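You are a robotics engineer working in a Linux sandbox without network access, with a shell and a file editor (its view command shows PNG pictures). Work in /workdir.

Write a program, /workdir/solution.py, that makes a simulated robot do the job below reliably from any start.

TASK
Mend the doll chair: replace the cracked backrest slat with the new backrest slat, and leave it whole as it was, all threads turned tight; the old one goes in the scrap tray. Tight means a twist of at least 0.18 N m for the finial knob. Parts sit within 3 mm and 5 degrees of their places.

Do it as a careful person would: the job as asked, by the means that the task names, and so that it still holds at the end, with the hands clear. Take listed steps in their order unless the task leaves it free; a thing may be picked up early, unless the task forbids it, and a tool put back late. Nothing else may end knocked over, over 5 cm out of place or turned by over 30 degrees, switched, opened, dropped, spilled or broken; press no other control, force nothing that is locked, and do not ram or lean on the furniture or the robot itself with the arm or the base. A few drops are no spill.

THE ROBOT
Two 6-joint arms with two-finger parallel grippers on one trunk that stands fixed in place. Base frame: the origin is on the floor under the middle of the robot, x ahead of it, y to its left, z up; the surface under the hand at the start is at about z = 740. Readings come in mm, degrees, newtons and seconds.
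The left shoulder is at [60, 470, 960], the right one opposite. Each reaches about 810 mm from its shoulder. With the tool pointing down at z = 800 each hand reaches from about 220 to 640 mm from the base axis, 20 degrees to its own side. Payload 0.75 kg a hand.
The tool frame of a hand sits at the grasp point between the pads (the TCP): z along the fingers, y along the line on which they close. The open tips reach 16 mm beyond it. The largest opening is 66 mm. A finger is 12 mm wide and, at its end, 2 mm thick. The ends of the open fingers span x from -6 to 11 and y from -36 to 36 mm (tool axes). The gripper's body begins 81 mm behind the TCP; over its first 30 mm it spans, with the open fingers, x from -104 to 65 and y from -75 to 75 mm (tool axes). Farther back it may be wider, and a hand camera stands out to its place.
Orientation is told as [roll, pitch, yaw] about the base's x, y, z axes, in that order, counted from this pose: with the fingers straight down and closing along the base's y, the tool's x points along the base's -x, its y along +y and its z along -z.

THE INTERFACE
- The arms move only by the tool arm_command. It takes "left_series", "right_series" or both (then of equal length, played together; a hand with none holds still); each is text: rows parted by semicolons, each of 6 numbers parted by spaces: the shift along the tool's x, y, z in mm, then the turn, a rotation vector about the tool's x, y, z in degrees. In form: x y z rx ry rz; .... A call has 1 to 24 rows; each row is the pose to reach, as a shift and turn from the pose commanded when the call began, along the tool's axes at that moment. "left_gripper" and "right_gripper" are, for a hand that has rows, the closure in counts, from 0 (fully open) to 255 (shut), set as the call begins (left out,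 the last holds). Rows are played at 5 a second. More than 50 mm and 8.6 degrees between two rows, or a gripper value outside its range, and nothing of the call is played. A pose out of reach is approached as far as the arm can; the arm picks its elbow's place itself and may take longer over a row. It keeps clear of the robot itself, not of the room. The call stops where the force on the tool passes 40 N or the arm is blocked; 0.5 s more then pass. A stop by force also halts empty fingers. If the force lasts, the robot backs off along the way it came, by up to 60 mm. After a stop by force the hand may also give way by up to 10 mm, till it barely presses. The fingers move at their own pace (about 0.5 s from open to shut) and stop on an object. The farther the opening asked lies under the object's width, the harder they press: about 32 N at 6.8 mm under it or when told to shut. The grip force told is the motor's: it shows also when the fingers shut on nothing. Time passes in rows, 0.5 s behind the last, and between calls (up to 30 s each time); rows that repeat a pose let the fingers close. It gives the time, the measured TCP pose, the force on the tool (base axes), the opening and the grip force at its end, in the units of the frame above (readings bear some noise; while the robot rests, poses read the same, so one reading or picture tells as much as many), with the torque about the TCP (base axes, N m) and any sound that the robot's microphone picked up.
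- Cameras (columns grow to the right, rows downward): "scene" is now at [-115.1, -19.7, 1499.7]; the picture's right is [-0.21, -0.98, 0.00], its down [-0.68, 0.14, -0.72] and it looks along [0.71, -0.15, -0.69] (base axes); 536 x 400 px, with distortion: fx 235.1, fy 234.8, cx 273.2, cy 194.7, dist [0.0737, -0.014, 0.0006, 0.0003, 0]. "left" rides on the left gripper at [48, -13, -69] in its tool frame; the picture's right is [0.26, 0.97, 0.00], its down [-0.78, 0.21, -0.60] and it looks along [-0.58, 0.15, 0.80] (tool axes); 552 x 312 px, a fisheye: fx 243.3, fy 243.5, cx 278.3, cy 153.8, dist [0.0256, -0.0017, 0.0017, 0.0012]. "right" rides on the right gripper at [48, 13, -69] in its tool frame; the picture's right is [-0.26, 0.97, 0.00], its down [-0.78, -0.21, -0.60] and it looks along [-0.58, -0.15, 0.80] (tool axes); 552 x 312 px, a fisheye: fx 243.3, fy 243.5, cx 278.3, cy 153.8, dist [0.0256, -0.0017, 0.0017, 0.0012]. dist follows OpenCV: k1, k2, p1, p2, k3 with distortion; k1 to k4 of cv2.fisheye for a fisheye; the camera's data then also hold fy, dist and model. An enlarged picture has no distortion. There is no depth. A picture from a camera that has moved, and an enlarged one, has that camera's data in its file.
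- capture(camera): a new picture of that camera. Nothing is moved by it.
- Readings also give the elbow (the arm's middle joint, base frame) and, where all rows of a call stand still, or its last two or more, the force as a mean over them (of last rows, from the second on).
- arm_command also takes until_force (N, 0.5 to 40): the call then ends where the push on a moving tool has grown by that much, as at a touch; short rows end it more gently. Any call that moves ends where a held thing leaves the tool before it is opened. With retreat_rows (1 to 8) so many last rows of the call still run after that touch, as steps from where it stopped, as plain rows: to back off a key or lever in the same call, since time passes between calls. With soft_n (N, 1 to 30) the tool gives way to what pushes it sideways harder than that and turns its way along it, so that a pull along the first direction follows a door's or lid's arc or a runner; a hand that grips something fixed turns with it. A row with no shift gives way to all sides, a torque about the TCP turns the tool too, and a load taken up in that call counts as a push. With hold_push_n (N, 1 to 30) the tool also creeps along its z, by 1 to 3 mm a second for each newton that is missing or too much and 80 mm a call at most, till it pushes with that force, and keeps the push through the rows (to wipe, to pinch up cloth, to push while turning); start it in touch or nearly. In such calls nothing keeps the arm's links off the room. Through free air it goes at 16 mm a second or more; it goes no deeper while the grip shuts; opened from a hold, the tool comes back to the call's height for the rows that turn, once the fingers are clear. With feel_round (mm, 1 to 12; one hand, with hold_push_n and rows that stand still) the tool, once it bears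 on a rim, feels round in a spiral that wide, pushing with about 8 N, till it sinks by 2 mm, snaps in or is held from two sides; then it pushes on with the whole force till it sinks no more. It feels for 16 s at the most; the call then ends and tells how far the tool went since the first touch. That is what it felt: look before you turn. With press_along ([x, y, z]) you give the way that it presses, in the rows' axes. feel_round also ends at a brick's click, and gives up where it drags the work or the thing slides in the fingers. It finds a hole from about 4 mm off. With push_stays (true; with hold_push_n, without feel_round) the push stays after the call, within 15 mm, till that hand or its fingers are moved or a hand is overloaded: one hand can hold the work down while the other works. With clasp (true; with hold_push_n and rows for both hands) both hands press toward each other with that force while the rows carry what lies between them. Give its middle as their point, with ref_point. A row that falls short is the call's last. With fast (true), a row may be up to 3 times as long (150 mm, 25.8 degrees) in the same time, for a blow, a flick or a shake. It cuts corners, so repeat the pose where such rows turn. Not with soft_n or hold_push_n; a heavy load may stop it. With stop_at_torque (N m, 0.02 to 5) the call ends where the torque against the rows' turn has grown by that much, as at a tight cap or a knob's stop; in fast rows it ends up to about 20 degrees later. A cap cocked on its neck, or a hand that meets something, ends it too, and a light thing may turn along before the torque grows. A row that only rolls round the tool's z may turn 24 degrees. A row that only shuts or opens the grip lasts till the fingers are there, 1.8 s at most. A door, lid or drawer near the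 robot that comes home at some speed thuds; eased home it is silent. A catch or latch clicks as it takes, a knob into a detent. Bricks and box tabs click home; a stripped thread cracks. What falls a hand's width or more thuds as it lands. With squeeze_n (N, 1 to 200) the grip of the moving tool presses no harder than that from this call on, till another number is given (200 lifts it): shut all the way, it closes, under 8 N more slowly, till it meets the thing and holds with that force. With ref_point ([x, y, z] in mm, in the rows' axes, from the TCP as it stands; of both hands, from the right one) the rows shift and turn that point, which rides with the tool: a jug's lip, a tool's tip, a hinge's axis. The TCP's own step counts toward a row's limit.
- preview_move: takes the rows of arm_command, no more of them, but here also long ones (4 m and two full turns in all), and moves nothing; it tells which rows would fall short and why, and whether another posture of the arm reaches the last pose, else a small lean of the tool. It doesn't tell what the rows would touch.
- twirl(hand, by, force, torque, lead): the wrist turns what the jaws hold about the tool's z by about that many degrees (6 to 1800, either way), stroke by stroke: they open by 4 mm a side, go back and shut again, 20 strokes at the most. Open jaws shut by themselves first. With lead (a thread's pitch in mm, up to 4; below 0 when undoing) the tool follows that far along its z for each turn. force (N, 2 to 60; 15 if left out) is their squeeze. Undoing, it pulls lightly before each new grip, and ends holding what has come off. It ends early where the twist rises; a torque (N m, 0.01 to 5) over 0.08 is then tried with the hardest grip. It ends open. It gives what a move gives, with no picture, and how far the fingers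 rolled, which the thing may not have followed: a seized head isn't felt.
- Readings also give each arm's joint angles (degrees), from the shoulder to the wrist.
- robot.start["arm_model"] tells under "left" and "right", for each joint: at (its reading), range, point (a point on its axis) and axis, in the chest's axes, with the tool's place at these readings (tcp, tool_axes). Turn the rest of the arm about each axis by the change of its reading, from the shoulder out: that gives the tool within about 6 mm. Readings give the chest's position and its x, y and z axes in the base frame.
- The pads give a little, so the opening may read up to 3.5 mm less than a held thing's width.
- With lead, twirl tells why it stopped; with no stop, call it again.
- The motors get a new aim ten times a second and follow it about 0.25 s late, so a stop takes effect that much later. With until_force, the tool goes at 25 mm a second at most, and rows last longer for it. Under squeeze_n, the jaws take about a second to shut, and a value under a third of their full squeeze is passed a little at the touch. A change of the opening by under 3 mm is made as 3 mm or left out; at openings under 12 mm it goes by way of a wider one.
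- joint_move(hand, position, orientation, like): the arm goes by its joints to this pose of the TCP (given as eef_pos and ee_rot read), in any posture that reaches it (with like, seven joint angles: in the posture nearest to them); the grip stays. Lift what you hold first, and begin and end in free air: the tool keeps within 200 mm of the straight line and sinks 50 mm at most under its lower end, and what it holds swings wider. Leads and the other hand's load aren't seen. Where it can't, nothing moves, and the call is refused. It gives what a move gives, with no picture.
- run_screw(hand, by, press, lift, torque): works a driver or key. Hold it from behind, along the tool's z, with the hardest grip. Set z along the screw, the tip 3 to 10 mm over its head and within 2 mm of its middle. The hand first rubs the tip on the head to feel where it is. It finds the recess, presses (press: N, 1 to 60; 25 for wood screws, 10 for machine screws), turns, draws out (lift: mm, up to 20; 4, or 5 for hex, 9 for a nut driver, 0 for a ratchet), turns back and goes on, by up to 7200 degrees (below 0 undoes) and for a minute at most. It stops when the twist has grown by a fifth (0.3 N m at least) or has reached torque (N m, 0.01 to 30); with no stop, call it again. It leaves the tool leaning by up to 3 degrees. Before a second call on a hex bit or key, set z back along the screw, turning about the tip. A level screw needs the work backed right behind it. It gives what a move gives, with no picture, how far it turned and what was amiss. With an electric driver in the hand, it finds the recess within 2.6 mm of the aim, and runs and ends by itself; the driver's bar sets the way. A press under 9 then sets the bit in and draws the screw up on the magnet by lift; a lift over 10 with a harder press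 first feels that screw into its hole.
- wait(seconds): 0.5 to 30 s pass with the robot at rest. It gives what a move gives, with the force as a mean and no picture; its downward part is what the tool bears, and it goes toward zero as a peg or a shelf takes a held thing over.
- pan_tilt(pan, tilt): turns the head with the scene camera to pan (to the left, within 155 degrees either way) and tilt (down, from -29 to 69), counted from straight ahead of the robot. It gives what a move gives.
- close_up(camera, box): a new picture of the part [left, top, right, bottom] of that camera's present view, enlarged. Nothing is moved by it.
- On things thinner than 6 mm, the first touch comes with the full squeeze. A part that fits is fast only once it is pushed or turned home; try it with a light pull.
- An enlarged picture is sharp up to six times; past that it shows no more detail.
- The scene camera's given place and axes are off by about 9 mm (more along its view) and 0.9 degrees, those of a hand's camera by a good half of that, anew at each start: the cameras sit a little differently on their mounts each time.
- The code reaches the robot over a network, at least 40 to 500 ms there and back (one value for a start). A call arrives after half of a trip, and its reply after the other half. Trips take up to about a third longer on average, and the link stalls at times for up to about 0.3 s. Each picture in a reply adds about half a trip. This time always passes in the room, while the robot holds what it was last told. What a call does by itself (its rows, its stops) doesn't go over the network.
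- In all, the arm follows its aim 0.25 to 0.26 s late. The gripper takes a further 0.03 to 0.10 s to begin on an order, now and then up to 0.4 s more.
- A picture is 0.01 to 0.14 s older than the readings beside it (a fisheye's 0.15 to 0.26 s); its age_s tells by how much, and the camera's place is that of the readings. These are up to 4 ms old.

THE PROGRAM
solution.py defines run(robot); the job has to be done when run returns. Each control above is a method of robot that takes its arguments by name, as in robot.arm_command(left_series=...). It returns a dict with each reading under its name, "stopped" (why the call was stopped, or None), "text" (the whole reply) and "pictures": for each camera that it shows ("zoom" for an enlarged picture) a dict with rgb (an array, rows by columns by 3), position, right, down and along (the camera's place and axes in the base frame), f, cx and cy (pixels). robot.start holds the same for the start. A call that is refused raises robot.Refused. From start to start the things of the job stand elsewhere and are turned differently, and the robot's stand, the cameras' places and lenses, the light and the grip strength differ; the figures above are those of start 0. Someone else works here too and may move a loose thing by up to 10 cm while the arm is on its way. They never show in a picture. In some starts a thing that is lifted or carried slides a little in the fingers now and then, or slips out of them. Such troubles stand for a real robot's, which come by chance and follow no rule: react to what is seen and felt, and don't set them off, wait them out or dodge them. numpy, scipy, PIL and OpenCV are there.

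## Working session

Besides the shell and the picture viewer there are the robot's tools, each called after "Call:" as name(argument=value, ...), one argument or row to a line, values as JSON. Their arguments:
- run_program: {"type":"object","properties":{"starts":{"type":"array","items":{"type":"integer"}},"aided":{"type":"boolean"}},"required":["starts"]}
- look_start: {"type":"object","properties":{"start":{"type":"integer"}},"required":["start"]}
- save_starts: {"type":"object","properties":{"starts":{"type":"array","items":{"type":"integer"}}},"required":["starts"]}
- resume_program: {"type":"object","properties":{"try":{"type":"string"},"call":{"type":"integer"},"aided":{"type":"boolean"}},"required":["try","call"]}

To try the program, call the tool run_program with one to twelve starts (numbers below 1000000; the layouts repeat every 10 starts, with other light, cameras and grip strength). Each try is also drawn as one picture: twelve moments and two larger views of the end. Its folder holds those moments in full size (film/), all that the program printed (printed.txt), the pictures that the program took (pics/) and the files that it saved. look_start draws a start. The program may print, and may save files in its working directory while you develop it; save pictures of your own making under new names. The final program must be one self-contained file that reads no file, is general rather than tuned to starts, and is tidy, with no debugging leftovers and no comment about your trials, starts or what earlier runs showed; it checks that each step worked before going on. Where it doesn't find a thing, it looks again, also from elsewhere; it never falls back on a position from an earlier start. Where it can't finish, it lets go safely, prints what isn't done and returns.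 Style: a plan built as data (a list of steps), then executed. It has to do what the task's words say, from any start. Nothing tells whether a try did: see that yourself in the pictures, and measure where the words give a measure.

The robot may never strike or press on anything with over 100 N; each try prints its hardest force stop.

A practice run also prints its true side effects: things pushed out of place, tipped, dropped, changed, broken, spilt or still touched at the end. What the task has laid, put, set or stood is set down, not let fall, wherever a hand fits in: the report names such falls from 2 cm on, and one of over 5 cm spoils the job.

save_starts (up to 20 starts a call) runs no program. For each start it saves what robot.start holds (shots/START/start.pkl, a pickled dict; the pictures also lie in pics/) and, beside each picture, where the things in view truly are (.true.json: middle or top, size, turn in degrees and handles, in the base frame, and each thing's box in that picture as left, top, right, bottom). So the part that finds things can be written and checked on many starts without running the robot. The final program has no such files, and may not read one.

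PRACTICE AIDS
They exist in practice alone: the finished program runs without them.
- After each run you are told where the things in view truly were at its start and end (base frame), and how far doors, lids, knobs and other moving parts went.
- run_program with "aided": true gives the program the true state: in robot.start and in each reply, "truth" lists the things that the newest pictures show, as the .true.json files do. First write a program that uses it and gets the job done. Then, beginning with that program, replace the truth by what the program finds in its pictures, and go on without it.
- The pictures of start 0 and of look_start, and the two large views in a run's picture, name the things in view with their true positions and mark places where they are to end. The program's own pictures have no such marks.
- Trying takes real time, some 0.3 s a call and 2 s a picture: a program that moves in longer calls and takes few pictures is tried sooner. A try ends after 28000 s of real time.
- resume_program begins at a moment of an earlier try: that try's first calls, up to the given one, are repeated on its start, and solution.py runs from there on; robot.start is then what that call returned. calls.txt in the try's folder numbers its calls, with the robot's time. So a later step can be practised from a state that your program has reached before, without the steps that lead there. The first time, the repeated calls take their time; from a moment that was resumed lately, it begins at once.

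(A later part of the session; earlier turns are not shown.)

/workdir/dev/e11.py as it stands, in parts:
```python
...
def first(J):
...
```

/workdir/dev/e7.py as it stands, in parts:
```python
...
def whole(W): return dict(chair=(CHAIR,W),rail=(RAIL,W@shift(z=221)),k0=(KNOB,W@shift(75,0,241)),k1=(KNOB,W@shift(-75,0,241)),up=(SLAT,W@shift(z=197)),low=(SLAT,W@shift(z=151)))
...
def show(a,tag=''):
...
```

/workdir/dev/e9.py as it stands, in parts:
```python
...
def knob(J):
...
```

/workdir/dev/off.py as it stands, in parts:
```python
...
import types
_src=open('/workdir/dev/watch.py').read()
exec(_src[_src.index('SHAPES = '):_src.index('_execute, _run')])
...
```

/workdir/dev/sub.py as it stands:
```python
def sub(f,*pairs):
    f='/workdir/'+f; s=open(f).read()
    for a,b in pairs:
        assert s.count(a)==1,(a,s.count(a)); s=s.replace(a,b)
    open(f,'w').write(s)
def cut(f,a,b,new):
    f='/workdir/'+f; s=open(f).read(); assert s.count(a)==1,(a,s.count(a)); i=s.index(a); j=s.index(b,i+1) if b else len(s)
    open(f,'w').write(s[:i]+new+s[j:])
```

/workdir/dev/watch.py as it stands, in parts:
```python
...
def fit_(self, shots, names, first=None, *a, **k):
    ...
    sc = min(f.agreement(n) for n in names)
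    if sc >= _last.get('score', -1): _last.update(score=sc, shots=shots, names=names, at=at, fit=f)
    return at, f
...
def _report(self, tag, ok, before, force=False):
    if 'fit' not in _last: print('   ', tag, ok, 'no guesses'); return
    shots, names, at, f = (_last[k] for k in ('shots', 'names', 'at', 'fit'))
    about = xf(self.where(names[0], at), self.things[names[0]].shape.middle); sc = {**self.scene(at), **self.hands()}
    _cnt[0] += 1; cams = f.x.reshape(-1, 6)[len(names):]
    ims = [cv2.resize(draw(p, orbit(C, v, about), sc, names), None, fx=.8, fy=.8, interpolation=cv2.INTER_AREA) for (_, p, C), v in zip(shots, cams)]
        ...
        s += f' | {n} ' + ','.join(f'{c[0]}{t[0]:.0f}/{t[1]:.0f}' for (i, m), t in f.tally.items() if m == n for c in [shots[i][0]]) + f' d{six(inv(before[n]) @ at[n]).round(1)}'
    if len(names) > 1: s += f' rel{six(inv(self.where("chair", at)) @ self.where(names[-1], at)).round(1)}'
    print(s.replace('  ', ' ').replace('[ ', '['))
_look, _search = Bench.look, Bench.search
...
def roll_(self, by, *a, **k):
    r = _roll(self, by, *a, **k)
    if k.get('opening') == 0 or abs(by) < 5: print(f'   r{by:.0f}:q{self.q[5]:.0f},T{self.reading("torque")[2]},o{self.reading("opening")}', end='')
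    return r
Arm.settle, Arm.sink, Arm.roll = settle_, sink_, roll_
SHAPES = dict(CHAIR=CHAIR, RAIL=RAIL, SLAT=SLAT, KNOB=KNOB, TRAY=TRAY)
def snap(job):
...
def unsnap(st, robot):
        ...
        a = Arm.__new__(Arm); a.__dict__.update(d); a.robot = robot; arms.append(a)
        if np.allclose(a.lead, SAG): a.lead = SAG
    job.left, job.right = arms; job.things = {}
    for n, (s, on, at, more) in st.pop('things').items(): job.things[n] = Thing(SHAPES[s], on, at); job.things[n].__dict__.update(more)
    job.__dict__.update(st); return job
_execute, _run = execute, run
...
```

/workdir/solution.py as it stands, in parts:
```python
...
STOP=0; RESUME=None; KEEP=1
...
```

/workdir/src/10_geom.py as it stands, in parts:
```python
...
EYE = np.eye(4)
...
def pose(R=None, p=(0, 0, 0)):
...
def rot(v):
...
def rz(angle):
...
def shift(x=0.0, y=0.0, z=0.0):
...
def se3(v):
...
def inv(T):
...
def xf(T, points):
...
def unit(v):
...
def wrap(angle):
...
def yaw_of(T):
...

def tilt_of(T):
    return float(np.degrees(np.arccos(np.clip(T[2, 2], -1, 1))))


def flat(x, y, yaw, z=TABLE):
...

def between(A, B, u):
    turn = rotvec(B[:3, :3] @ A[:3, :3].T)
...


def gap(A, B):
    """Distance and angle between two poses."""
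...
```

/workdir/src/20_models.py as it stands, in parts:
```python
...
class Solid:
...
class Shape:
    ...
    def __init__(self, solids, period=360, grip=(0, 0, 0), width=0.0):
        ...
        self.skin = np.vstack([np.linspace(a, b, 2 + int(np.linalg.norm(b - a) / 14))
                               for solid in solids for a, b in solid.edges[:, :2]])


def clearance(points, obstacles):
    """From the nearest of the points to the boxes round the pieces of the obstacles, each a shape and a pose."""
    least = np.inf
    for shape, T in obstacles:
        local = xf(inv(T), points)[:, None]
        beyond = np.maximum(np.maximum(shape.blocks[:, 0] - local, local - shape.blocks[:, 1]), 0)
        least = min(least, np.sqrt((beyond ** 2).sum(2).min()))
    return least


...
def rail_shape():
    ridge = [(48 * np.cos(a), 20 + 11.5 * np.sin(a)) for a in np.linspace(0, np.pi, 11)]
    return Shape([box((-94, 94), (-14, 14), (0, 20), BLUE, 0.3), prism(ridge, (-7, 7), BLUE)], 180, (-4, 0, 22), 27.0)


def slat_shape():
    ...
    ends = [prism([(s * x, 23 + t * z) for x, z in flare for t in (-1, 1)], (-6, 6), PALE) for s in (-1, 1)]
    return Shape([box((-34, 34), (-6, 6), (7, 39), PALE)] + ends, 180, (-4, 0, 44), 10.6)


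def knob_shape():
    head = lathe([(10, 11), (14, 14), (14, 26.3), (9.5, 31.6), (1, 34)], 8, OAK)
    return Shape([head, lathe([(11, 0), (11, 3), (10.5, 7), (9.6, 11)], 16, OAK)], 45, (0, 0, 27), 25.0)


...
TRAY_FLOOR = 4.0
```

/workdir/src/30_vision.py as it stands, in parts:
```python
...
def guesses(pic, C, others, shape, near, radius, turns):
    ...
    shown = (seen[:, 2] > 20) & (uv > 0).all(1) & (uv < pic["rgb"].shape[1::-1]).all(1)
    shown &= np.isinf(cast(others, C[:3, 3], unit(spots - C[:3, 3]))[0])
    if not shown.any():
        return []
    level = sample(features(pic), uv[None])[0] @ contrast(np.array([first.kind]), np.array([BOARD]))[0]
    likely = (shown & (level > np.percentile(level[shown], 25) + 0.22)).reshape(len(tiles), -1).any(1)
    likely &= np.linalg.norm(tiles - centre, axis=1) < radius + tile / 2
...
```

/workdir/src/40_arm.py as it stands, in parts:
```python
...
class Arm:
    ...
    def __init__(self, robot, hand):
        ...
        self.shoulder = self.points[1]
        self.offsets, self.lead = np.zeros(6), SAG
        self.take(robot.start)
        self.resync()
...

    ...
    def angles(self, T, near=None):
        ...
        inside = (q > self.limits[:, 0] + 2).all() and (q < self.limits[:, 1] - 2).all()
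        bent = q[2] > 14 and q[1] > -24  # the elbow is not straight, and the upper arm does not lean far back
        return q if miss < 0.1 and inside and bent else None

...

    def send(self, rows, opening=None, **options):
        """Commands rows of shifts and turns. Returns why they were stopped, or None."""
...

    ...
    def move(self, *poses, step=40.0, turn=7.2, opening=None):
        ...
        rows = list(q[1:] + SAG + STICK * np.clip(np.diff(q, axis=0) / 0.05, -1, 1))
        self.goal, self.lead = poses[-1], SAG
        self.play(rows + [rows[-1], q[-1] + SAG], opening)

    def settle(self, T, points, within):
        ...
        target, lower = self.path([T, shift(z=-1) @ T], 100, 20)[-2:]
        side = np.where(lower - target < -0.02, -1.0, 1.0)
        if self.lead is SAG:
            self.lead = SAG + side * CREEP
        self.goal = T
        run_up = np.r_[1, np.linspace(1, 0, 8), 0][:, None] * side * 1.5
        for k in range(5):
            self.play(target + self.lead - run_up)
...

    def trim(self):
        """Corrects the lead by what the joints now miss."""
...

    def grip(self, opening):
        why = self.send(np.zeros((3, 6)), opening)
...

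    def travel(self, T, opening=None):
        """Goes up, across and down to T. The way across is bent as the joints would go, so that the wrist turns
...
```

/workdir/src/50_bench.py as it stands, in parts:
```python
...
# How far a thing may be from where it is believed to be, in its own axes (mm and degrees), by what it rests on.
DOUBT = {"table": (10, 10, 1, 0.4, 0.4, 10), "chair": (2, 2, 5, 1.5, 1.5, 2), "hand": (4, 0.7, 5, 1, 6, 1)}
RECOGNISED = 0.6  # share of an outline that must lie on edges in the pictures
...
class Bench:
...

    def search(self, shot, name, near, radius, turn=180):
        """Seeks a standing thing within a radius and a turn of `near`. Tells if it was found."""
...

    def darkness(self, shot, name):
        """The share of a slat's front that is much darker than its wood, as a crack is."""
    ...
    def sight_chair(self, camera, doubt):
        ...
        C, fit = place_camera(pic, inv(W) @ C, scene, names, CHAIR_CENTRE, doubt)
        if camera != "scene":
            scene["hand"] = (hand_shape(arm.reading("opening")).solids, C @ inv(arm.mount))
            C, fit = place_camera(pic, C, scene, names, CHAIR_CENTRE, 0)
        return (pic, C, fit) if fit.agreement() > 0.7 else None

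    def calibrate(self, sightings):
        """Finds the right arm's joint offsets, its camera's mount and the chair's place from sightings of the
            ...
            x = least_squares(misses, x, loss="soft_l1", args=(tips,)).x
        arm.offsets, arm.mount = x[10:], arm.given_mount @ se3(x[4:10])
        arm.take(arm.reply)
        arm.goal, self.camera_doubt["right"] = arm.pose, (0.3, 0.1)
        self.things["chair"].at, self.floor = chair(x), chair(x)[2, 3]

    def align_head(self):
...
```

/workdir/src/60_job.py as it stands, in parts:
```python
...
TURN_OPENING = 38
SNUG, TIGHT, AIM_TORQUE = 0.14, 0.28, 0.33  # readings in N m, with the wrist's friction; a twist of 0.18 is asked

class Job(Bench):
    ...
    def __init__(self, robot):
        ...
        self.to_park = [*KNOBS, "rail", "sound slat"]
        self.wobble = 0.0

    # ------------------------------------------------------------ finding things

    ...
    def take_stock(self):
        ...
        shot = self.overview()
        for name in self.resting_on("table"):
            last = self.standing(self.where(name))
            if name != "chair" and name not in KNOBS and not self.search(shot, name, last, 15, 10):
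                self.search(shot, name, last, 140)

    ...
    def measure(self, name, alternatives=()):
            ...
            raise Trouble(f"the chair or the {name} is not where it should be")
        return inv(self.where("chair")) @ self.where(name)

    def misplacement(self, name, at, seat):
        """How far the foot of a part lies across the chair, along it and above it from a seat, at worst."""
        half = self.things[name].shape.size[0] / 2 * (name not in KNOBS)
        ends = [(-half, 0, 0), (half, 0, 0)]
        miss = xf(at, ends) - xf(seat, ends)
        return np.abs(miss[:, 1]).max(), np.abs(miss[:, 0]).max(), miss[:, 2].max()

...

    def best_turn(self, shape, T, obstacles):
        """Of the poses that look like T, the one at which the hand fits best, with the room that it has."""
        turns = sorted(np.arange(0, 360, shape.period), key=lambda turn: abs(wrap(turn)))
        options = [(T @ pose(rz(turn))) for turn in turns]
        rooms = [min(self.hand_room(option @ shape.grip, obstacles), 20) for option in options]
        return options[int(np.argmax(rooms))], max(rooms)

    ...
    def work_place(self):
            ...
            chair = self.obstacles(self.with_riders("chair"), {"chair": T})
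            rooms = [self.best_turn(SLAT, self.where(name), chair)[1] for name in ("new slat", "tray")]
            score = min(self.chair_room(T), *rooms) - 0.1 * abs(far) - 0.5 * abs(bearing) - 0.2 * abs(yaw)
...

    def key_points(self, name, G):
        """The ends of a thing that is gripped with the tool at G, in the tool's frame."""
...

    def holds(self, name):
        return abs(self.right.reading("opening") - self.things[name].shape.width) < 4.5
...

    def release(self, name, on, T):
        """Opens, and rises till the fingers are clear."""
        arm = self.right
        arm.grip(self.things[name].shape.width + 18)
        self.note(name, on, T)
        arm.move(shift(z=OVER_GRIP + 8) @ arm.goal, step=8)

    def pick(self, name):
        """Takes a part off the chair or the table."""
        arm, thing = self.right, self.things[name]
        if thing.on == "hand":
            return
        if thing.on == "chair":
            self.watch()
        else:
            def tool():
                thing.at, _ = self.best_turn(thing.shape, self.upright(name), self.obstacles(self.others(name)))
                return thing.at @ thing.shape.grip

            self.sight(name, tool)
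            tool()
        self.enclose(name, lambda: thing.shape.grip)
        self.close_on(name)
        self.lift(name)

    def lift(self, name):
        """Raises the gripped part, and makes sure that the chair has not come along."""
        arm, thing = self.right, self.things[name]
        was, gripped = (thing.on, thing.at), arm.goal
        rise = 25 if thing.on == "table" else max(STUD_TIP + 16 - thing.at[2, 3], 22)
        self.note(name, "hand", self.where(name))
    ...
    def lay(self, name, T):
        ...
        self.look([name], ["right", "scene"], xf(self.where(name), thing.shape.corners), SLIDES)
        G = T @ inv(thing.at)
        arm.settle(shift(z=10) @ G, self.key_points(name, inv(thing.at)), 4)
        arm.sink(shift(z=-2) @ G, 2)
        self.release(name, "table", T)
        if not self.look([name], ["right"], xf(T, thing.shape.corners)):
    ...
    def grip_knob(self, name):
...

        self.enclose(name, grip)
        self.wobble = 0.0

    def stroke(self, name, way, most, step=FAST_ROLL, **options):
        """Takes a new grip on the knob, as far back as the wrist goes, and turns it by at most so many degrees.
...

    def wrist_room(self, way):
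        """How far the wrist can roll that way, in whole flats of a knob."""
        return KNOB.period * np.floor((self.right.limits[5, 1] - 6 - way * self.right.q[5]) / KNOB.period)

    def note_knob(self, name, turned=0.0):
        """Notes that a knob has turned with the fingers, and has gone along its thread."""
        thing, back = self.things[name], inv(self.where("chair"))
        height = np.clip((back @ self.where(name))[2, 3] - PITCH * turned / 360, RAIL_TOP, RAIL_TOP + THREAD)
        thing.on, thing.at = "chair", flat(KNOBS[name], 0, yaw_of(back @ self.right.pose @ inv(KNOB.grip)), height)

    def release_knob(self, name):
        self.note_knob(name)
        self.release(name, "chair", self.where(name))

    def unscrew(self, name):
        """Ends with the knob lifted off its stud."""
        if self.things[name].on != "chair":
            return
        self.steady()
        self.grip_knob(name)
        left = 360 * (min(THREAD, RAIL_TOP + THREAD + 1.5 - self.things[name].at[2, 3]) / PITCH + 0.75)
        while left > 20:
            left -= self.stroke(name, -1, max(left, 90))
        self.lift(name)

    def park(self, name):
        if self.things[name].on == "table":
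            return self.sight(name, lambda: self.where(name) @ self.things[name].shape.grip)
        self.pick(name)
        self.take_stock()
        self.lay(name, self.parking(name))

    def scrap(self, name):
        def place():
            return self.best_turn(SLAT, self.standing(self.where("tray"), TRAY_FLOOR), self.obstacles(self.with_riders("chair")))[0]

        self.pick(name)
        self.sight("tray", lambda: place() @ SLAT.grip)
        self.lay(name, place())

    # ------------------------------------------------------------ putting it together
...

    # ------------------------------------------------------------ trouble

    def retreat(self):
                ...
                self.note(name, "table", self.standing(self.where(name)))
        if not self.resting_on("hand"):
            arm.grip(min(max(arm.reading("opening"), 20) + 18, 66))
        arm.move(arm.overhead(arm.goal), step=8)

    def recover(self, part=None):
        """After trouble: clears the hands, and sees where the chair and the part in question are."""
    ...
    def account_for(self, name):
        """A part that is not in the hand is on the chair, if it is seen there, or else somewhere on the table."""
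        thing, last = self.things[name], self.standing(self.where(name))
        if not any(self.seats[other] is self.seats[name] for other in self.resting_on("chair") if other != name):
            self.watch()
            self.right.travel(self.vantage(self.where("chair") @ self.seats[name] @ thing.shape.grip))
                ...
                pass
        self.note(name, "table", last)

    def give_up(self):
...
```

```bash
cd /workdir; cat > /tmp/e2.py <<'EOF'
exec(open('/workdir/dev/sub.py').read())
M,V,A,B,J=['src/'+f for f in ('20_models.py','30_vision.py','40_arm.py','50_bench.py','60_job.py')]
sub('src/10_geom.py',('''def tilt_of(T):
    return float(np.degrees(np.arccos(np.clip(T[2, 2], -1, 1))))
''','''def is_level(tool):
    """Tells if the fingers point sideways rather than down."""
    return tool[2, 2] > -0.6
'''),('''def between(A''','''def upright(T):
    """T without the slight lean that measuring gives it."""
    return flat(T[0, 3], T[1, 3], yaw_of(T), T[2, 3])


def between(A'''))
sub(M,('''                               for solid in solids for a, b in solid.edges[:, :2]])
''','''                               for solid in solids for a, b in solid.edges[:, :2]])
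        self.whole, self.frame, self.stances = self, EYE, [self]

    def may_fall_over(self, yaw, period, grip, width):
        """Adds the stance of the thing on its side: a shape of its own, in which the standing one is at `frame`."""
        frame = shift(z=self.size[1] / 2) @ pose(rz(yaw) @ rot((90, 0, 0))) @ shift(z=-self.middle[2])
        solids = [Solid(xf(frame, solid.points), solid.kind, solid.bevel) for solid in self.solids]
        lying = Shape(solids, period, grip, width)
        lying.whole, lying.frame, lying.stances = self, frame, self.stances
        self.stances.append(lying)
        return self
'''),
('''    return Shape([box((-94, 94), (-14, 14), (0, 20), BLUE, 0.3), prism(ridge, (-7, 7), BLUE)], 180, (-4, 0, 22), 27.0)
''','''    solids = [box((-94, 94), (-14, 14), (0, 20), BLUE, 0.3), prism(ridge, (-7, 7), BLUE)]
    return Shape(solids, 180, (-4, 0, 22), 27.0).may_fall_over(0, 360, (-4, 0, 21), 30.5)
'''),
('''    return Shape([box((-34, 34), (-6, 6), (7, 39), PALE)] + ends, 180, (-4, 0, 44), 10.6)
''','''    solids = [box((-34, 34), (-6, 6), (7, 39), PALE)] + ends
    return Shape(solids, 180, (-4, 0, 44), 10.6).may_fall_over(0, 180, (-4, 0, 18), 31.0)
'''),
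('''    return Shape([head, lathe([(11, 0), (11, 3), (10.5, 7), (9.6, 11)], 16, OAK)], 45, (0, 0, 27), 25.0)
''','''    solids = [head, lathe([(11, 0), (11, 3), (10.5, 7), (9.6, 11)], 16, OAK)]
    return Shape(solids, 45, (0, 0, 27), 25.0).may_fall_over(90, 360, (-1, 0, 21), 25.0)
'''))
sub(V,('''    shown &= np.isinf(cast(others, C[:3, 3], unit(spots - C[:3, 3]))[0])
''','''    shown &= cast(others, C[:3, 3], unit(spots - C[:3, 3]))[0] > np.linalg.norm(seen, axis=1) + 3
'''),
('''    level = sample(features(pic), uv[None])[0] @ contrast(np.array([first.kind]), np.array([BOARD]))[0]
''','''    level = sample(features(pic), uv.reshape(len(tiles), -1, 2)).reshape(-1, 3)
    level = level @ contrast(np.array([first.kind]), np.array([BOARD]))[0]
'''))
sub(A,('''        self.offsets, self.lead = np.zeros(6), SAG
''','''        self.offsets = self.usual_offsets = np.zeros(6)
        self.lead, self.side = SAG, np.zeros(6)
'''),
('''    def send(self, rows''','''    def relearn(self, offsets):
        self.offsets = offsets
        self.take(self.reply)
        self.goal = self.pose

    def send(self, rows'''),
('''        side = np.where(lower - target < -0.02, -1.0, 1.0)
        if self.lead is SAG:
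            self.lead = SAG + side * CREEP
        self.goal = T
        run_up = np.r_[1, np.linspace(1, 0, 8), 0][:, None] * side * 1.5
''','''        side = np.where(lower - target < -0.02, -1.0, 1.0)
        self.lead = self.lead + (side - self.side) * CREEP
        self.goal, self.side = T, side
        dip = (xf(T, points) - xf(self.chain(target + self.offsets - 1.5 * side)[0], points))[:, 2].max()
        run_up = np.r_[1, np.linspace(1, 0, 8), 0][:, None] * (1.5 * side + max(dip, 0) * (lower - target))
'''),
("        self.goal, self.lead = poses[-1], SAG\n","        self.goal, self.lead, self.side = poses[-1], SAG, np.zeros(6)\n"))
cut(A,"    def trim(self","    def grip(self",'''    def sink(self, by, step=3.0):
        """Goes on slowly, straight down, with the lead that settling has found."""
        T = shift(z=-by) @ self.goal
        q = self.path([T], step, 1.0)[1:] + self.lead
        self.goal = T
        self.play(list(q) + [q[-1]])

    def ease(self):
        """Takes back the lead, which would make the joints creep on during a long stay."""
        self.lead, self.side = self.lead - self.side * STICK, np.zeros(6)
        self.play(self.path([self.goal], 100, 20)[-1:] + self.lead)

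''')
cut(A,"    def travel(self",None,'''    def way_in(self, T):
        """The poses by which the tool comes over T. A level tool gets there upright and then swings down."""
        if not is_level(T):
            return [self.overhead(T)]
        over = shift(z=max(0, TRAVEL - T[2, 3])) @ T
        return [self.overhead(pose(rot(90 * np.cross(T[:3, 2], (0, 0, -1))) @ T[:3, :3], over[:3, 3])), over]

    def travel(self, T, opening=None):
        """Goes up, across and down to T. The way across is bent as the joints would go, so that the wrist turns
        the way that its range allows."""
        if is_level(self.goal):
            self.move(*self.way_in(self.goal)[::-1], step=20, turn=5)
            self.relearn(self.usual_offsets)
        start, (over, *swing) = self.overhead(self.goal), self.way_in(T)
        via = self.chain((self.path([start], 100, 20)[-1] + self.angles(over)) / 2 + self.offsets)[0]
        via[2, 3] = (start[2, 3] + over[2, 3]) / 2
        way = [start] * bool(gap(self.goal, start)[0] > 10) + [via] * bool(max(gap(start, over)) > 60) + [over]
        self.move(*way, step=30 if self.reading("finger_force") > 5 else 40, opening=opening)
        if max(gap(over, T)) > 1:
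            self.move(*swing, T, step=30 if gap(over, T)[0] > 100 else 15, turn=5)


''')
sub(B,('"hand": (4, 0.7, 5, 1, 6, 1)}','"hand": (4, 0.7, 5, 0.2, 6, 1)}'),
('''        arm.offsets, arm.mount = x[10:], arm.given_mount @ se3(x[4:10])
        arm.take(arm.reply)
        arm.goal, self.camera_doubt["right"] = arm.pose, (0.3, 0.1)
        self.things["chair"].at, self.floor = chair(x), chair(x)[2, 3]
''','''        arm.usual_offsets, arm.mount = x[10:], arm.given_mount @ se3(x[4:10])
        arm.relearn(arm.usual_offsets)
        self.camera_doubt["right"] = (0.3, 0.1)
        self.things["chair"].at, self.floor = chair(x), chair(x)[2, 3]

    def calibrate_here(self):
        """Learns how the right arm's readings err in an unusual posture, from one look at the chair."""
        arm, sighting = self.right, self.sight_chair("right", 5)
        if not sighting:
            raise Trouble("the hand's camera does not recognise the chair")
        arm.relearn(arm.solve(self.where("chair") @ sighting[1] @ inv(arm.mount), arm.q + arm.offsets)[0] - arm.q)
'''),
('''        if camera != "scene":
            scene["hand"] = (hand_shape(arm.reading("opening")).solids, C @ inv(arm.mount))
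            C, fit = place_camera(pic, C, scene, names, CHAIR_CENTRE, 0)
''','''        scene["hand"] = (hand_shape(arm.reading("opening")).solids, C @ inv(arm.mount))
        for name in self.resting_on("hand") if arm is self.right else []:
            scene[name] = (self.things[name].shape.solids, C @ inv(arm.mount) @ self.things[name].at)
        C, fit = place_camera(pic, C, scene, names, CHAIR_CENTRE, 0)
'''))
cut(B,"    def search(self","    def darkness(self",'''    def seek(self, shot, name, near, radius, turn):
        """The pose within a radius and a turn of `near` at which a thing agrees best with the picture, and how well."""
        shape, (_, pic, C) = self.things[name].shape, shot
        turn = min(turn, shape.period / 2)
        turns = np.linspace(-turn, turn, 2 * int(np.ceil(turn / 10)) + 1)
        scene = self.scene()
        others = {other: scene[other] for other in self.others(name)}
        best = (0.0, None)
        for guess in guesses(pic, C, others, shape, near, radius, turns):
            pixels = 10 * min(pic["f"] / np.linalg.norm(guess[:3, 3] - C[:3, 3]), 1 / FINEST)
            at, fit = self.fit([shot], [name], {name: guess}, np.r_[np.geomspace(max(pixels, 6), 3, 5), 3])
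            if fit.agreement() > best[0] and all(gap(at[name], T)[0] > 15 for other, (_, T) in others.items() if other != "tray"):
                best = (fit.agreement(), at[name])
            if best[0] > 0.85:
                break
        return best

    def search(self, shot, name, near, radius, turn=180):
        """Seeks a thing on the table; if it may be turned any way, it may also have fallen over. Tells if it was found."""
        thing = self.things[name]
        best = (RECOGNISED, thing.shape, thing.at)
        for shape in sorted(thing.shape.stances, key=lambda s: s is not thing.shape)[:2 if turn == 180 else 1]:
            thing.shape = shape
            agreement, at = self.seek(shot, name, near, radius, turn)
            if agreement > best[0]:
                best = (agreement + 0.03, shape, at)
        _, thing.shape, thing.at = best
        return best[0] > RECOGNISED

''')
# ---- job
sub(J,('''SNUG, TIGHT, AIM_TORQUE''','''FULL_THREAD = 360 * THREAD / PITCH  # degrees from free to snug
SNUG, TIGHT, AIM_TORQUE'''),
("        self.wobble = 0.0\n\n    # ----","        self.screwed = dict.fromkeys(KNOBS, FULL_THREAD)\n\n    # ----"),
('''        return inv(self.where("chair")) @ self.where(name)

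''','''        return inv(self.where("chair")) @ self.where(name) @ self.things[name].shape.frame

'''),
('''        half = self.things[name].shape.size[0] / 2 * (name not in KNOBS)
        ends = [(-half, 0, 0), (half, 0, 0)]
        miss = xf(at, ends) - xf(seat, ends)
''','''        miss = xf(at, self.ends(name)) - xf(seat, self.ends(name))
'''),
('''    def misplacement(self''','''    def ends(self, name):
        """The ends of a part's foot, or of the chair's top."""
        half = self.things[name].shape.whole.size[0] / 2 * (name not in KNOBS)
        return [(-half, 0, 0), (half, 0, 0)] if name != "chair" else [(-60, 0, 230), (60, 0, 230)]

    def misplacement(self'''),
('''    def best_turn(self, shape, T, obstacles):
        """Of the poses that look like T, the one at which the hand fits best, with the room that it has."""
        turns = sorted(np.arange(0, 360, shape.period), key=lambda turn: abs(wrap(turn)))
        options = [(T @ pose(rz(turn))) for turn in turns]
        rooms = [min(self.hand_room(option @ shape.grip, obstacles), 20) for option in options]
''','''    def best_turn(self, shape, T, obstacles, enough=20):
        """Of the poses that look like T, the nearest at which the hand has room enough, with that room."""
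        turns = sorted(np.arange(0, 360, shape.period), key=lambda turn: abs(wrap(turn)))
        options = [(T @ pose(rz(turn))) for turn in turns]
        rooms = [min(self.hand_room(option @ shape.grip, obstacles), enough) for option in options]
'''),
('''[self.best_turn(SLAT, self.where(name), chair)[1] for name in ("new slat", "tray")]''','''[self.best_turn(SLAT, self.where(name), chair)[1] for name in ("new slat", "tray")]'''))
cut(J,"    def key_points(self","    def holds(self",'''    def settle(self, name, T, grip, within):
        """Brings the tool to rest at T, judged by the ends of the thing that it has or is to have at `grip`."""
        self.right.settle(T, xf(inv(grip) @ self.things[name].shape.frame, self.ends(name)), within)

    def enclose(self, name, grip):
        """Brings the open fingers round a thing. grip() tells the tool's pose in the thing's frame."""
        arm, thing = self.right, self.things[name]
        arm.travel(shift(z=OVER_GRIP + 4) @ self.where(name) @ grip(), thing.shape.width + 18)
        if thing.on == "chair":
            self.measure(name, RAISED)
        elif name == "chair":
            self.measure("rail")
        elif not self.look([name], ["right"], xf(self.where(name), thing.shape.corners)):
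            raise Trouble(f"the {name} is not where it was seen")
        within = 3 if thing.on == "table" and name not in KNOBS else 1.3
        self.settle(name, shift(z=OVER_GRIP) @ upright(self.where(name)) @ grip(), grip(), within)
        arm.sink(OVER_GRIP, 4)

''')
cut(J,"    def release(self","    def lift(self",'''    def release(self, name, on, T):
        """Opens, and draws back till the fingers are clear."""
        arm, thing = self.right, self.things[name]
        arm.grip(thing.shape.width + (10 if is_level(arm.goal) else 18))
        if on == "chair":
            thing.shape = thing.shape.whole
        self.note(name, on, T)
        arm.move(arm.goal @ shift(z=-OVER_GRIP - 8), step=8)

    def pick(self, name):
        """Takes a part off the chair or the table. One that was laid aside is taken the same way round if it can be."""
        thing = self.things[name]

        def tool():
            enough = 6 if name in ("rail", "sound slat") else 20
            thing.at, _ = self.best_turn(thing.shape, upright(thing.at), self.obstacles(self.others(name)), enough)
            return thing.at @ thing.shape.grip

        if thing.on == "hand":
            return
        if thing.on == "chair":
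            self.watch()
        else:
            self.sight(name, tool)
            tool()
        self.enclose(name, lambda: thing.shape.grip)
        self.close_on(name)
        self.lift(name)

''')
sub(J,('''        G = T @ inv(thing.at)
        arm.settle(shift(z=10) @ G, self.key_points(name, inv(thing.at)), 4)
        arm.sink(shift(z=-2) @ G, 2)
''','''        self.settle(name, shift(z=10) @ T @ inv(thing.at), inv(thing.at), 4)
        arm.sink(12, 2)
'''),
('''        self.enclose(name, grip)
        self.wobble = 0.0
''','''        self.enclose(name, grip)
        self.right.ease()
'''))
cut(J,"    def stroke(self","    # ------------------------------------------------------------ trouble",'''    def wrist_room(self, way):
        """How far the wrist can roll that way, in whole flats of a knob."""
        return KNOB.period * np.floor((self.right.limits[5, 1] - 6 - way * self.right.q[5]) / KNOB.period)

    def wind_back(self, name, way):
        """Opens and rolls back as far as the wrist goes. Where the knob is then seen off the wrist's axis, as when
        the chair has crept, the hand is centred on it anew."""
        arm = self.right
        for looked in (False, True):
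            self.note_knob(name)
            if arm.roll(-way * self.wrist_room(-way), wait=2, opening=TURN_OPENING):
                raise Trouble(f"the open hand was stopped at the {name}")
            if looked:
                return
            self.measure(name)
            if np.linalg.norm((inv(arm.pose) @ self.where(name))[:2, 3]) < 3:
                return
            self.release(name, "chair", self.where(name))
            self.grip_knob(name)

    def turn_knob(self, name, by, step=FAST_ROLL, wait=0):
        """Turns the knob; `wait` still rows let the fingers shut first."""
        if self.right.roll(by, step, wait, opening=0) or not self.holds(name):
            raise Trouble(f"the {name} does not turn with the fingers")
        self.screwed[name] += by

    def stroke(self, name, way, most):
        """Takes a new grip on the knob, and turns it by at most so many degrees."""
        self.wind_back(name, way)
        self.turn_knob(name, way * min(self.wrist_room(way), KNOB.period * np.floor(most / KNOB.period)), wait=3)

    def note_knob(self, name):
        """Notes that a knob has turned with the fingers, and has gone along its thread."""
        height = RAIL_TOP + THREAD * np.clip(1 - self.screwed[name] / FULL_THREAD, 0, 1)
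        turn = yaw_of(inv(self.where("chair")) @ self.right.pose @ inv(KNOB.grip))
        self.things[name].on, self.things[name].at = "chair", flat(KNOBS[name], 0, turn, height)

    def release_knob(self, name):
        self.note_knob(name)
        self.release(name, "chair", self.where(name))

    def unscrew(self, name):
        """Ends with the knob lifted off its stud. The thread is to end in the middle of the last stroke, so that the
        fingers never open on a loose knob."""
        if self.things[name].on != "chair":
            return
        self.steady()
        self.grip_knob(name)
        while self.screwed[name] > 200:
            self.stroke(name, -1, self.screwed[name] - 134)
        self.stroke(name, -1, 360)
        self.note_knob(name)
        self.lift(name)

    def park(self, name):
        self.pick(name)
        self.take_stock()
        self.lay(name, self.parking(name))

    def scrap(self, name):
        thing = self.things[name]

        def place():
            middle = self.standing(self.where("tray"), TRAY_FLOOR)
            return self.best_turn(thing.shape, middle, self.obstacles(self.with_riders("chair")))[0]

        self.pick(name)
        self.sight("tray", lambda: place() @ thing.shape.grip)
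        self.lay(name, place())

    # ------------------------------------------------------------ putting it together

    def seated(self, name, rest):
        across, along, above = self.misplacement(name, self.measure(name, RAISED), rest)
        return across < 4 and along < 2.5 and above < (2.5 if name in KNOBS else 1.5)

    def mount(self, name):
        """Lowers a part into its grooves or onto its studs. A knob's thread is also started, unless the knob was
        found lying: such a part is brought with the fingers level, from behind."""
        arm, thing = self.right, self.things[name]
        rest = self.seats[name] @ shift(z=THREAD * (name in KNOBS))
        self.watch()
        if thing.on == "chair" and self.seated(name, rest):
            return
        self.pick(name)
        height = self.enter(name, rest)
        if name in KNOBS:
            self.screwed[name] = 0.0
        else:
            room = 8 if name == "rail" and is_level(arm.goal) else 0  # for the finger under it
            arm.sink(height - rest[2, 3] + 2 - room, 4)
        if name in KNOBS and not is_level(arm.goal):
            self.turn_knob(name, self.wrist_room(1), 12)
            self.stroke(name, 1, 360)
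            self.release_knob(name)
        else:
            self.release(name, "chair", self.where("chair") @ rest)
        if is_level(arm.goal):
            arm.travel(shift(z=OVER_GRIP + 4) @ self.where(name) @ thing.shape.grip)
        if not self.seated(name, rest):
            raise Trouble(f"the {name} is not seated")

    def enter(self, name, rest):
        """Aligns the held part over its seat by eye, and sinks it till it has entered. Returns how low it was sent."""
        arm, thing = self.right, self.things[name]
        slat = thing.shape.whole is SLAT
        mouth = POST_TOP if slat else STUD_TIP
        inside = max(mouth - 9, rest[2, 3] - 2)

        def place(height):
            return shift(z=height - rest[2, 3]) @ rest

        def tool(height, grip):
            return upright(self.where("chair") @ place(height)) @ inv(thing.shape.frame) @ grip

        def misplacement():
            across, along, above = self.misplacement(name, self.measure(name, SLIDES), place(mouth))
            return max(across, along / 2 if slat else along), above

        arm.travel(tool(STUD_TIP + 26, thing.shape.grip))
        if is_level(arm.goal):
            self.calibrate_here()
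        self.measure(name, SLIDES)
        for attempt in range(7):
            self.settle(name, tool(STUD_TIP + 8, inv(thing.at)), inv(thing.at), 0.8)
            arm.sink(STUD_TIP + 4 - mouth)
            if misplacement()[0] < 1.2 + 0.15 * attempt:
                arm.sink(mouth + 4 - inside)
                aside, above = misplacement()
                if (aside < 1.6 and above < 0.5) if name in KNOBS else (aside < 3 and above < -1.5):
                    return inside
            arm.move(shift(z=tool(STUD_TIP + 10, inv(thing.at))[2, 3] - arm.goal[2, 3]) @ arm.goal, step=8)
        raise Trouble(f"the {name} did not enter")

    def twist(self):
        return float(abs(self.right.read[:3, 2] @ self.right.reading("torque")))

    def tighten(self, name):
        """Runs a knob down nearly to the end of its thread, and then turns it by small steps till the twist is there."""
        self.steady()
        self.grip_knob(name)
        while FULL_THREAD - self.screwed[name] > 134:
            self.stroke(name, 1, FULL_THREAD - self.screwed[name] - 89)
        twists = [0.0, 0.0]
        while np.mean(twists[-2:]) < AIM_TORQUE and self.screwed[name] < FULL_THREAD + 900 and len(twists) < 90:
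            regrip = len(twists) == 2 or self.right.q[5] > self.right.limits[5, 1] - 26
            if regrip:
                self.right.roll(-np.round(self.right.q[5] - self.square_roll) % KNOB.period)
                self.wind_back(name, 1)
            by = 15 if twists[-1] < SNUG else 3 if twists[-1] < AIM_TORQUE - 0.03 else 1.5
            self.turn_knob(name, by, 8, 3 * regrip)
            twists.append(self.twist())
        self.release_knob(name)
        self.watch()
        above = self.misplacement(name, self.measure(name, RAISED), self.seats[name])[2]
        if np.mean(twists[-2:]) < TIGHT or above > 1.8:
            raise Trouble(f"the {name} is not tight")

    def return_chair(self):
        """Puts the chair where it stood, or as near to that as the reach and the things on the table allow."""
        self.clear_hands()
        if self.home is None:
            return
        self.take_stock()
        places = [shift(x, y) @ self.home for x, y in product(range(-30, 31, 10), repeat=2) if np.hypot(x, y) < 33]
        places.sort(key=lambda T: 0.05 * gap(T, self.home)[0] - min(self.chair_room(T), 5))
        self.carry_chair(next((T for T in places if self.chair_grip([T, self.where("chair")])), places[0]))

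    def clear_hands(self):
        self.left_aside()
        self.right.travel(ASIDE["right"], None if self.resting_on("hand") else 66)

''')
sub(J,('''                self.right.roll(-np.round(self.right.q[5] - self.square_roll) % KNOB.period)
''',''),
('''        if not self.resting_on("hand"):
            arm.grip(min(max(arm.reading("opening"), 20) + 18, 66))
        arm.move(arm.overhead(arm.goal), step=8)
''','''        if not self.resting_on("hand"):
            arm.grip(min(arm.reading("opening") + 14, 66))
            arm.move(arm.goal @ shift(z=-OVER_GRIP * is_level(arm.goal)), step=8)
        arm.move(arm.way_in(arm.goal)[-1], step=10)
'''),
('''        thing, last = self.things[name], self.standing(self.where(name))
''','''        thing, last = self.things[name], self.standing(self.where(name))
        stance, thing.shape = thing.shape, thing.shape.whole
'''),
('''        self.note(name, "table", last)
''','''        thing.shape = stance
        self.note(name, "table", last)
'''),
('''        for name in self.resting_on("table"):
            last = self.standing(self.where(name))
            if name != "chair" and name not in KNOBS and not self.search(shot, name, last, 15, 10):
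''','''        for name in self.resting_on("table"):
            last = self.standing(self.where(name))
            if name not in ("chair", "cracked slat", *KNOBS) and not self.search(shot, name, last, 15, 10):
'''))
W='dev/watch.py'
sub(W,("SHAPES = dict(CHAIR=CHAIR, RAIL=RAIL, SLAT=SLAT, KNOB=KNOB, TRAY=TRAY)","SHAPES = dict(CHAIR=CHAIR, RAIL=RAIL, SLAT=SLAT, KNOB=KNOB, TRAY=TRAY, LRAIL=RAIL.stances[1], LSLAT=SLAT.stances[1], LKNOB=KNOB.stances[1])"),
("        if np.allclose(a.lead, SAG): a.lead = SAG\n","        a.__dict__.setdefault('side', np.zeros(6)); a.__dict__.setdefault('usual_offsets', a.offsets)\n"),
("    job.__dict__.update(st); return job","    job.screwed = dict.fromkeys(KNOBS, FULL_THREAD); job.__dict__.update(st); return job"),
("if sc >= _last.get('score', -1): _last.update(score=sc,","if sc >= _last.get('score', -1): _last.update(shape=self.things[names[-1]].shape, score=sc,"),
("    shots, names, at, f = (_last[k] for k in ('shots', 'names', 'at', 'fit'))\n","    shots, names, at, f = (_last[k] for k in ('shots', 'names', 'at', 'fit'))\n    th = self.things[names[-1]]; keep, th.shape = th.shape, _last['shape']; tag += 'L' * (th.shape is not th.shape.whole)\n"),
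("    print(s.replace('  ', ' ').replace('[ ', '['))","    th.shape = keep; print(s.replace('  ', ' ').replace('[ ', '['))"),
("@ self.where(names[-1], at)).round(1)}'","@ self.where(names[-1], at) @ th.shape.frame).round(1)}'"),
("if k.get('opening') == 0 or abs(by) < 5: print(f'   r{by:.0f}:q{self.q[5]:.0f},T{self.reading(\"torque\")[2]},o{self.reading(\"opening\")}', end='')","if k.get('opening') == 0: print(f' r{by:.0f}:T{self.reading(\"torque\")[2]}' + f',o{self.reading(\"opening\")}' * (abs(by) > 20), end='')"))
EOF
python3 /tmp/e2.py && ./mk.sh 0 && grep -n "tilt_of\|self.upright\|key_points\|trim()" src/* dev/watch.py
cat > dev/g6.py <<'EOF'
exec(open('/workdir/dev/off.py').read())
for run in ('026_start21','026_start22','026_start23'):
  job=unsnap(pickle.load(open(f'/workdir/runs/{run}/step12.pkl','rb')),types.SimpleNamespace()); arm=job.right
  W=job.where('chair'); print(W[:3,3],yaw_of(W))
  for nm,sh,x,z in (('slat',SLAT,0,126),('rail',RAIL,0,226),('knobL',KNOB,-75,245),('knobR',KNOB,75,245)):
    L=sh.stances[1]; G=lambda h: upright(W@shift(x,0,h))@inv(L.frame)@L.grip
    way=arm.way_in(G(275)); arm.goal=way[0]; arm.q=arm.angles(way[0])
    try:
        q=arm.path(way[1:]+[G(275),G(z),G(z)@shift(z=-44)]+arm.way_in(G(z)@shift(z=-44))[::-1],15,5)
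        print(nm,q.min(0).round(),q.max(0).round(),'step',np.abs(np.diff(q,axis=0)).max().round(1))
    except Trouble as e: print(nm,e)
EOF
python3 dev/g6.py
```

```text
[ 389.6  -146.03  740.32] 163.82634782084554
slat [ 16. -10.  65.   1.  46. -80.] [ 43.  33. 139. 129. 100.  60.] step 10.5
rail [ 17. -10.  63.   1.  45. -64.] [ 44.  20. 138. 126. 100.  60.] step 10.6
knobL [10.  1. 46.  1. 53. 37.] [ 36.  31. 124. 116. 107. 143.] step 8.9
knobR [ 29. -21.  75.   1.  35.  21.] [ 53.  12. 150. 138.  97. 159.] step 14.3
[ 391.89 -143.4   738.5 ] 164.1492549818541
slat [ 17.  -9.  63.   5.  44. -77.] [ 43.  34. 137. 133.  98.  62.] step 10.4
rail [ 18.  -9.  61.   5.  43. -61.] [ 44.  21. 136. 130.  99.  62.] step 10.5
knobL [11.  2. 43.  5. 51. 40.] [ 37.  32. 123. 120. 106. 145.] step 8.9
knobR [ 29. -20.  73.   5.  33.  24.] [ 53.  13. 149. 142.  95. 161.] step 14.2
[ 380.92 -154.22  740.03] 162.99338109812547
slat [ 16. -12.  68.   5.  41. -79.] [ 43.  33. 141. 134.  95.  63.] step 10.6
rail [ 17. -12.  67.   5.  41. -63.] [ 44.  17. 140. 131.  95.  63.] step 10.8
knobL [ 9. -1. 52.  5. 48. 38.] [ 36.  27. 126. 121. 100. 146.] step 9.0
knobR [ 29. -23.  77.   5.  30.  22.] [ 53.  10. 152. 144.  92. 162.] step 14.8
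```

```bash
cd /workdir; cat > /tmp/e3.py <<'EOF'
exec(open('/workdir/dev/sub.py').read())
M,V,A,B,J=['src/'+f for f in ('20_models.py','30_vision.py','40_arm.py','50_bench.py','60_job.py')]
sub(A,("        bent = q[2] > 14 and q[1] > -24  # the elbow is not straight, and the upper arm does not lean far back\n",
"        bent = q[2] > 14 and q[1] > (-24 if near is None else -32)  # no straight elbow, no upper arm leaning far back\n"))
sub(J,("        twists = [0.0, 0.0]\n","        twists = [SNUG, SNUG]\n"),
("by = 15 if twists[-1] < SNUG else","by = 15 if max(twists[-2:]) < SNUG else"))
EOF
python3 /tmp/e3.py && ./mk.sh 0
cat > dev/sum.sh <<'EOF'
#!/bin/bash
# sum.sh RUN : one line per run with step times and troubles
for d in /workdir/runs/$1_start*; do echo "--- $(basename $d): $(grep -o '== step [0-9]* call [0-9]* t [0-9]*' $d/printed.txt | awk '{printf "%s@%s ", $3,$5; t=$7} END {print "t=" t}')"; grep -o "could not.*\|not done.*\|heard: [a-z ]*\|STOP.\{70\}\|^[A-Za-z.0-9]*[eE]rror.*" $d/printed.txt | cut -c1-140; done
EOF
cat > dev/show.sh <<'EOF'
#!/bin/bash
# show.sh RUN FROM TO : the log between two steps, shortened
sed -n "/== step $2 /,/== step $3 /p" /workdir/runs/$1/printed.txt | sed -E 's/chair [rs][0-9][^|]*d\[([^ ]+ +[^ ]+)[^|]*\| /ch \1 /; s/  +/ /g; s/ F \[[^]]*\]//g; s/ look ok \|//; s/-0\. /0 /g; s/\. / /g' | cut -c1-${W:-260}
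EOF
chmod +x dev/*.sh
```

```text
(no output)
```

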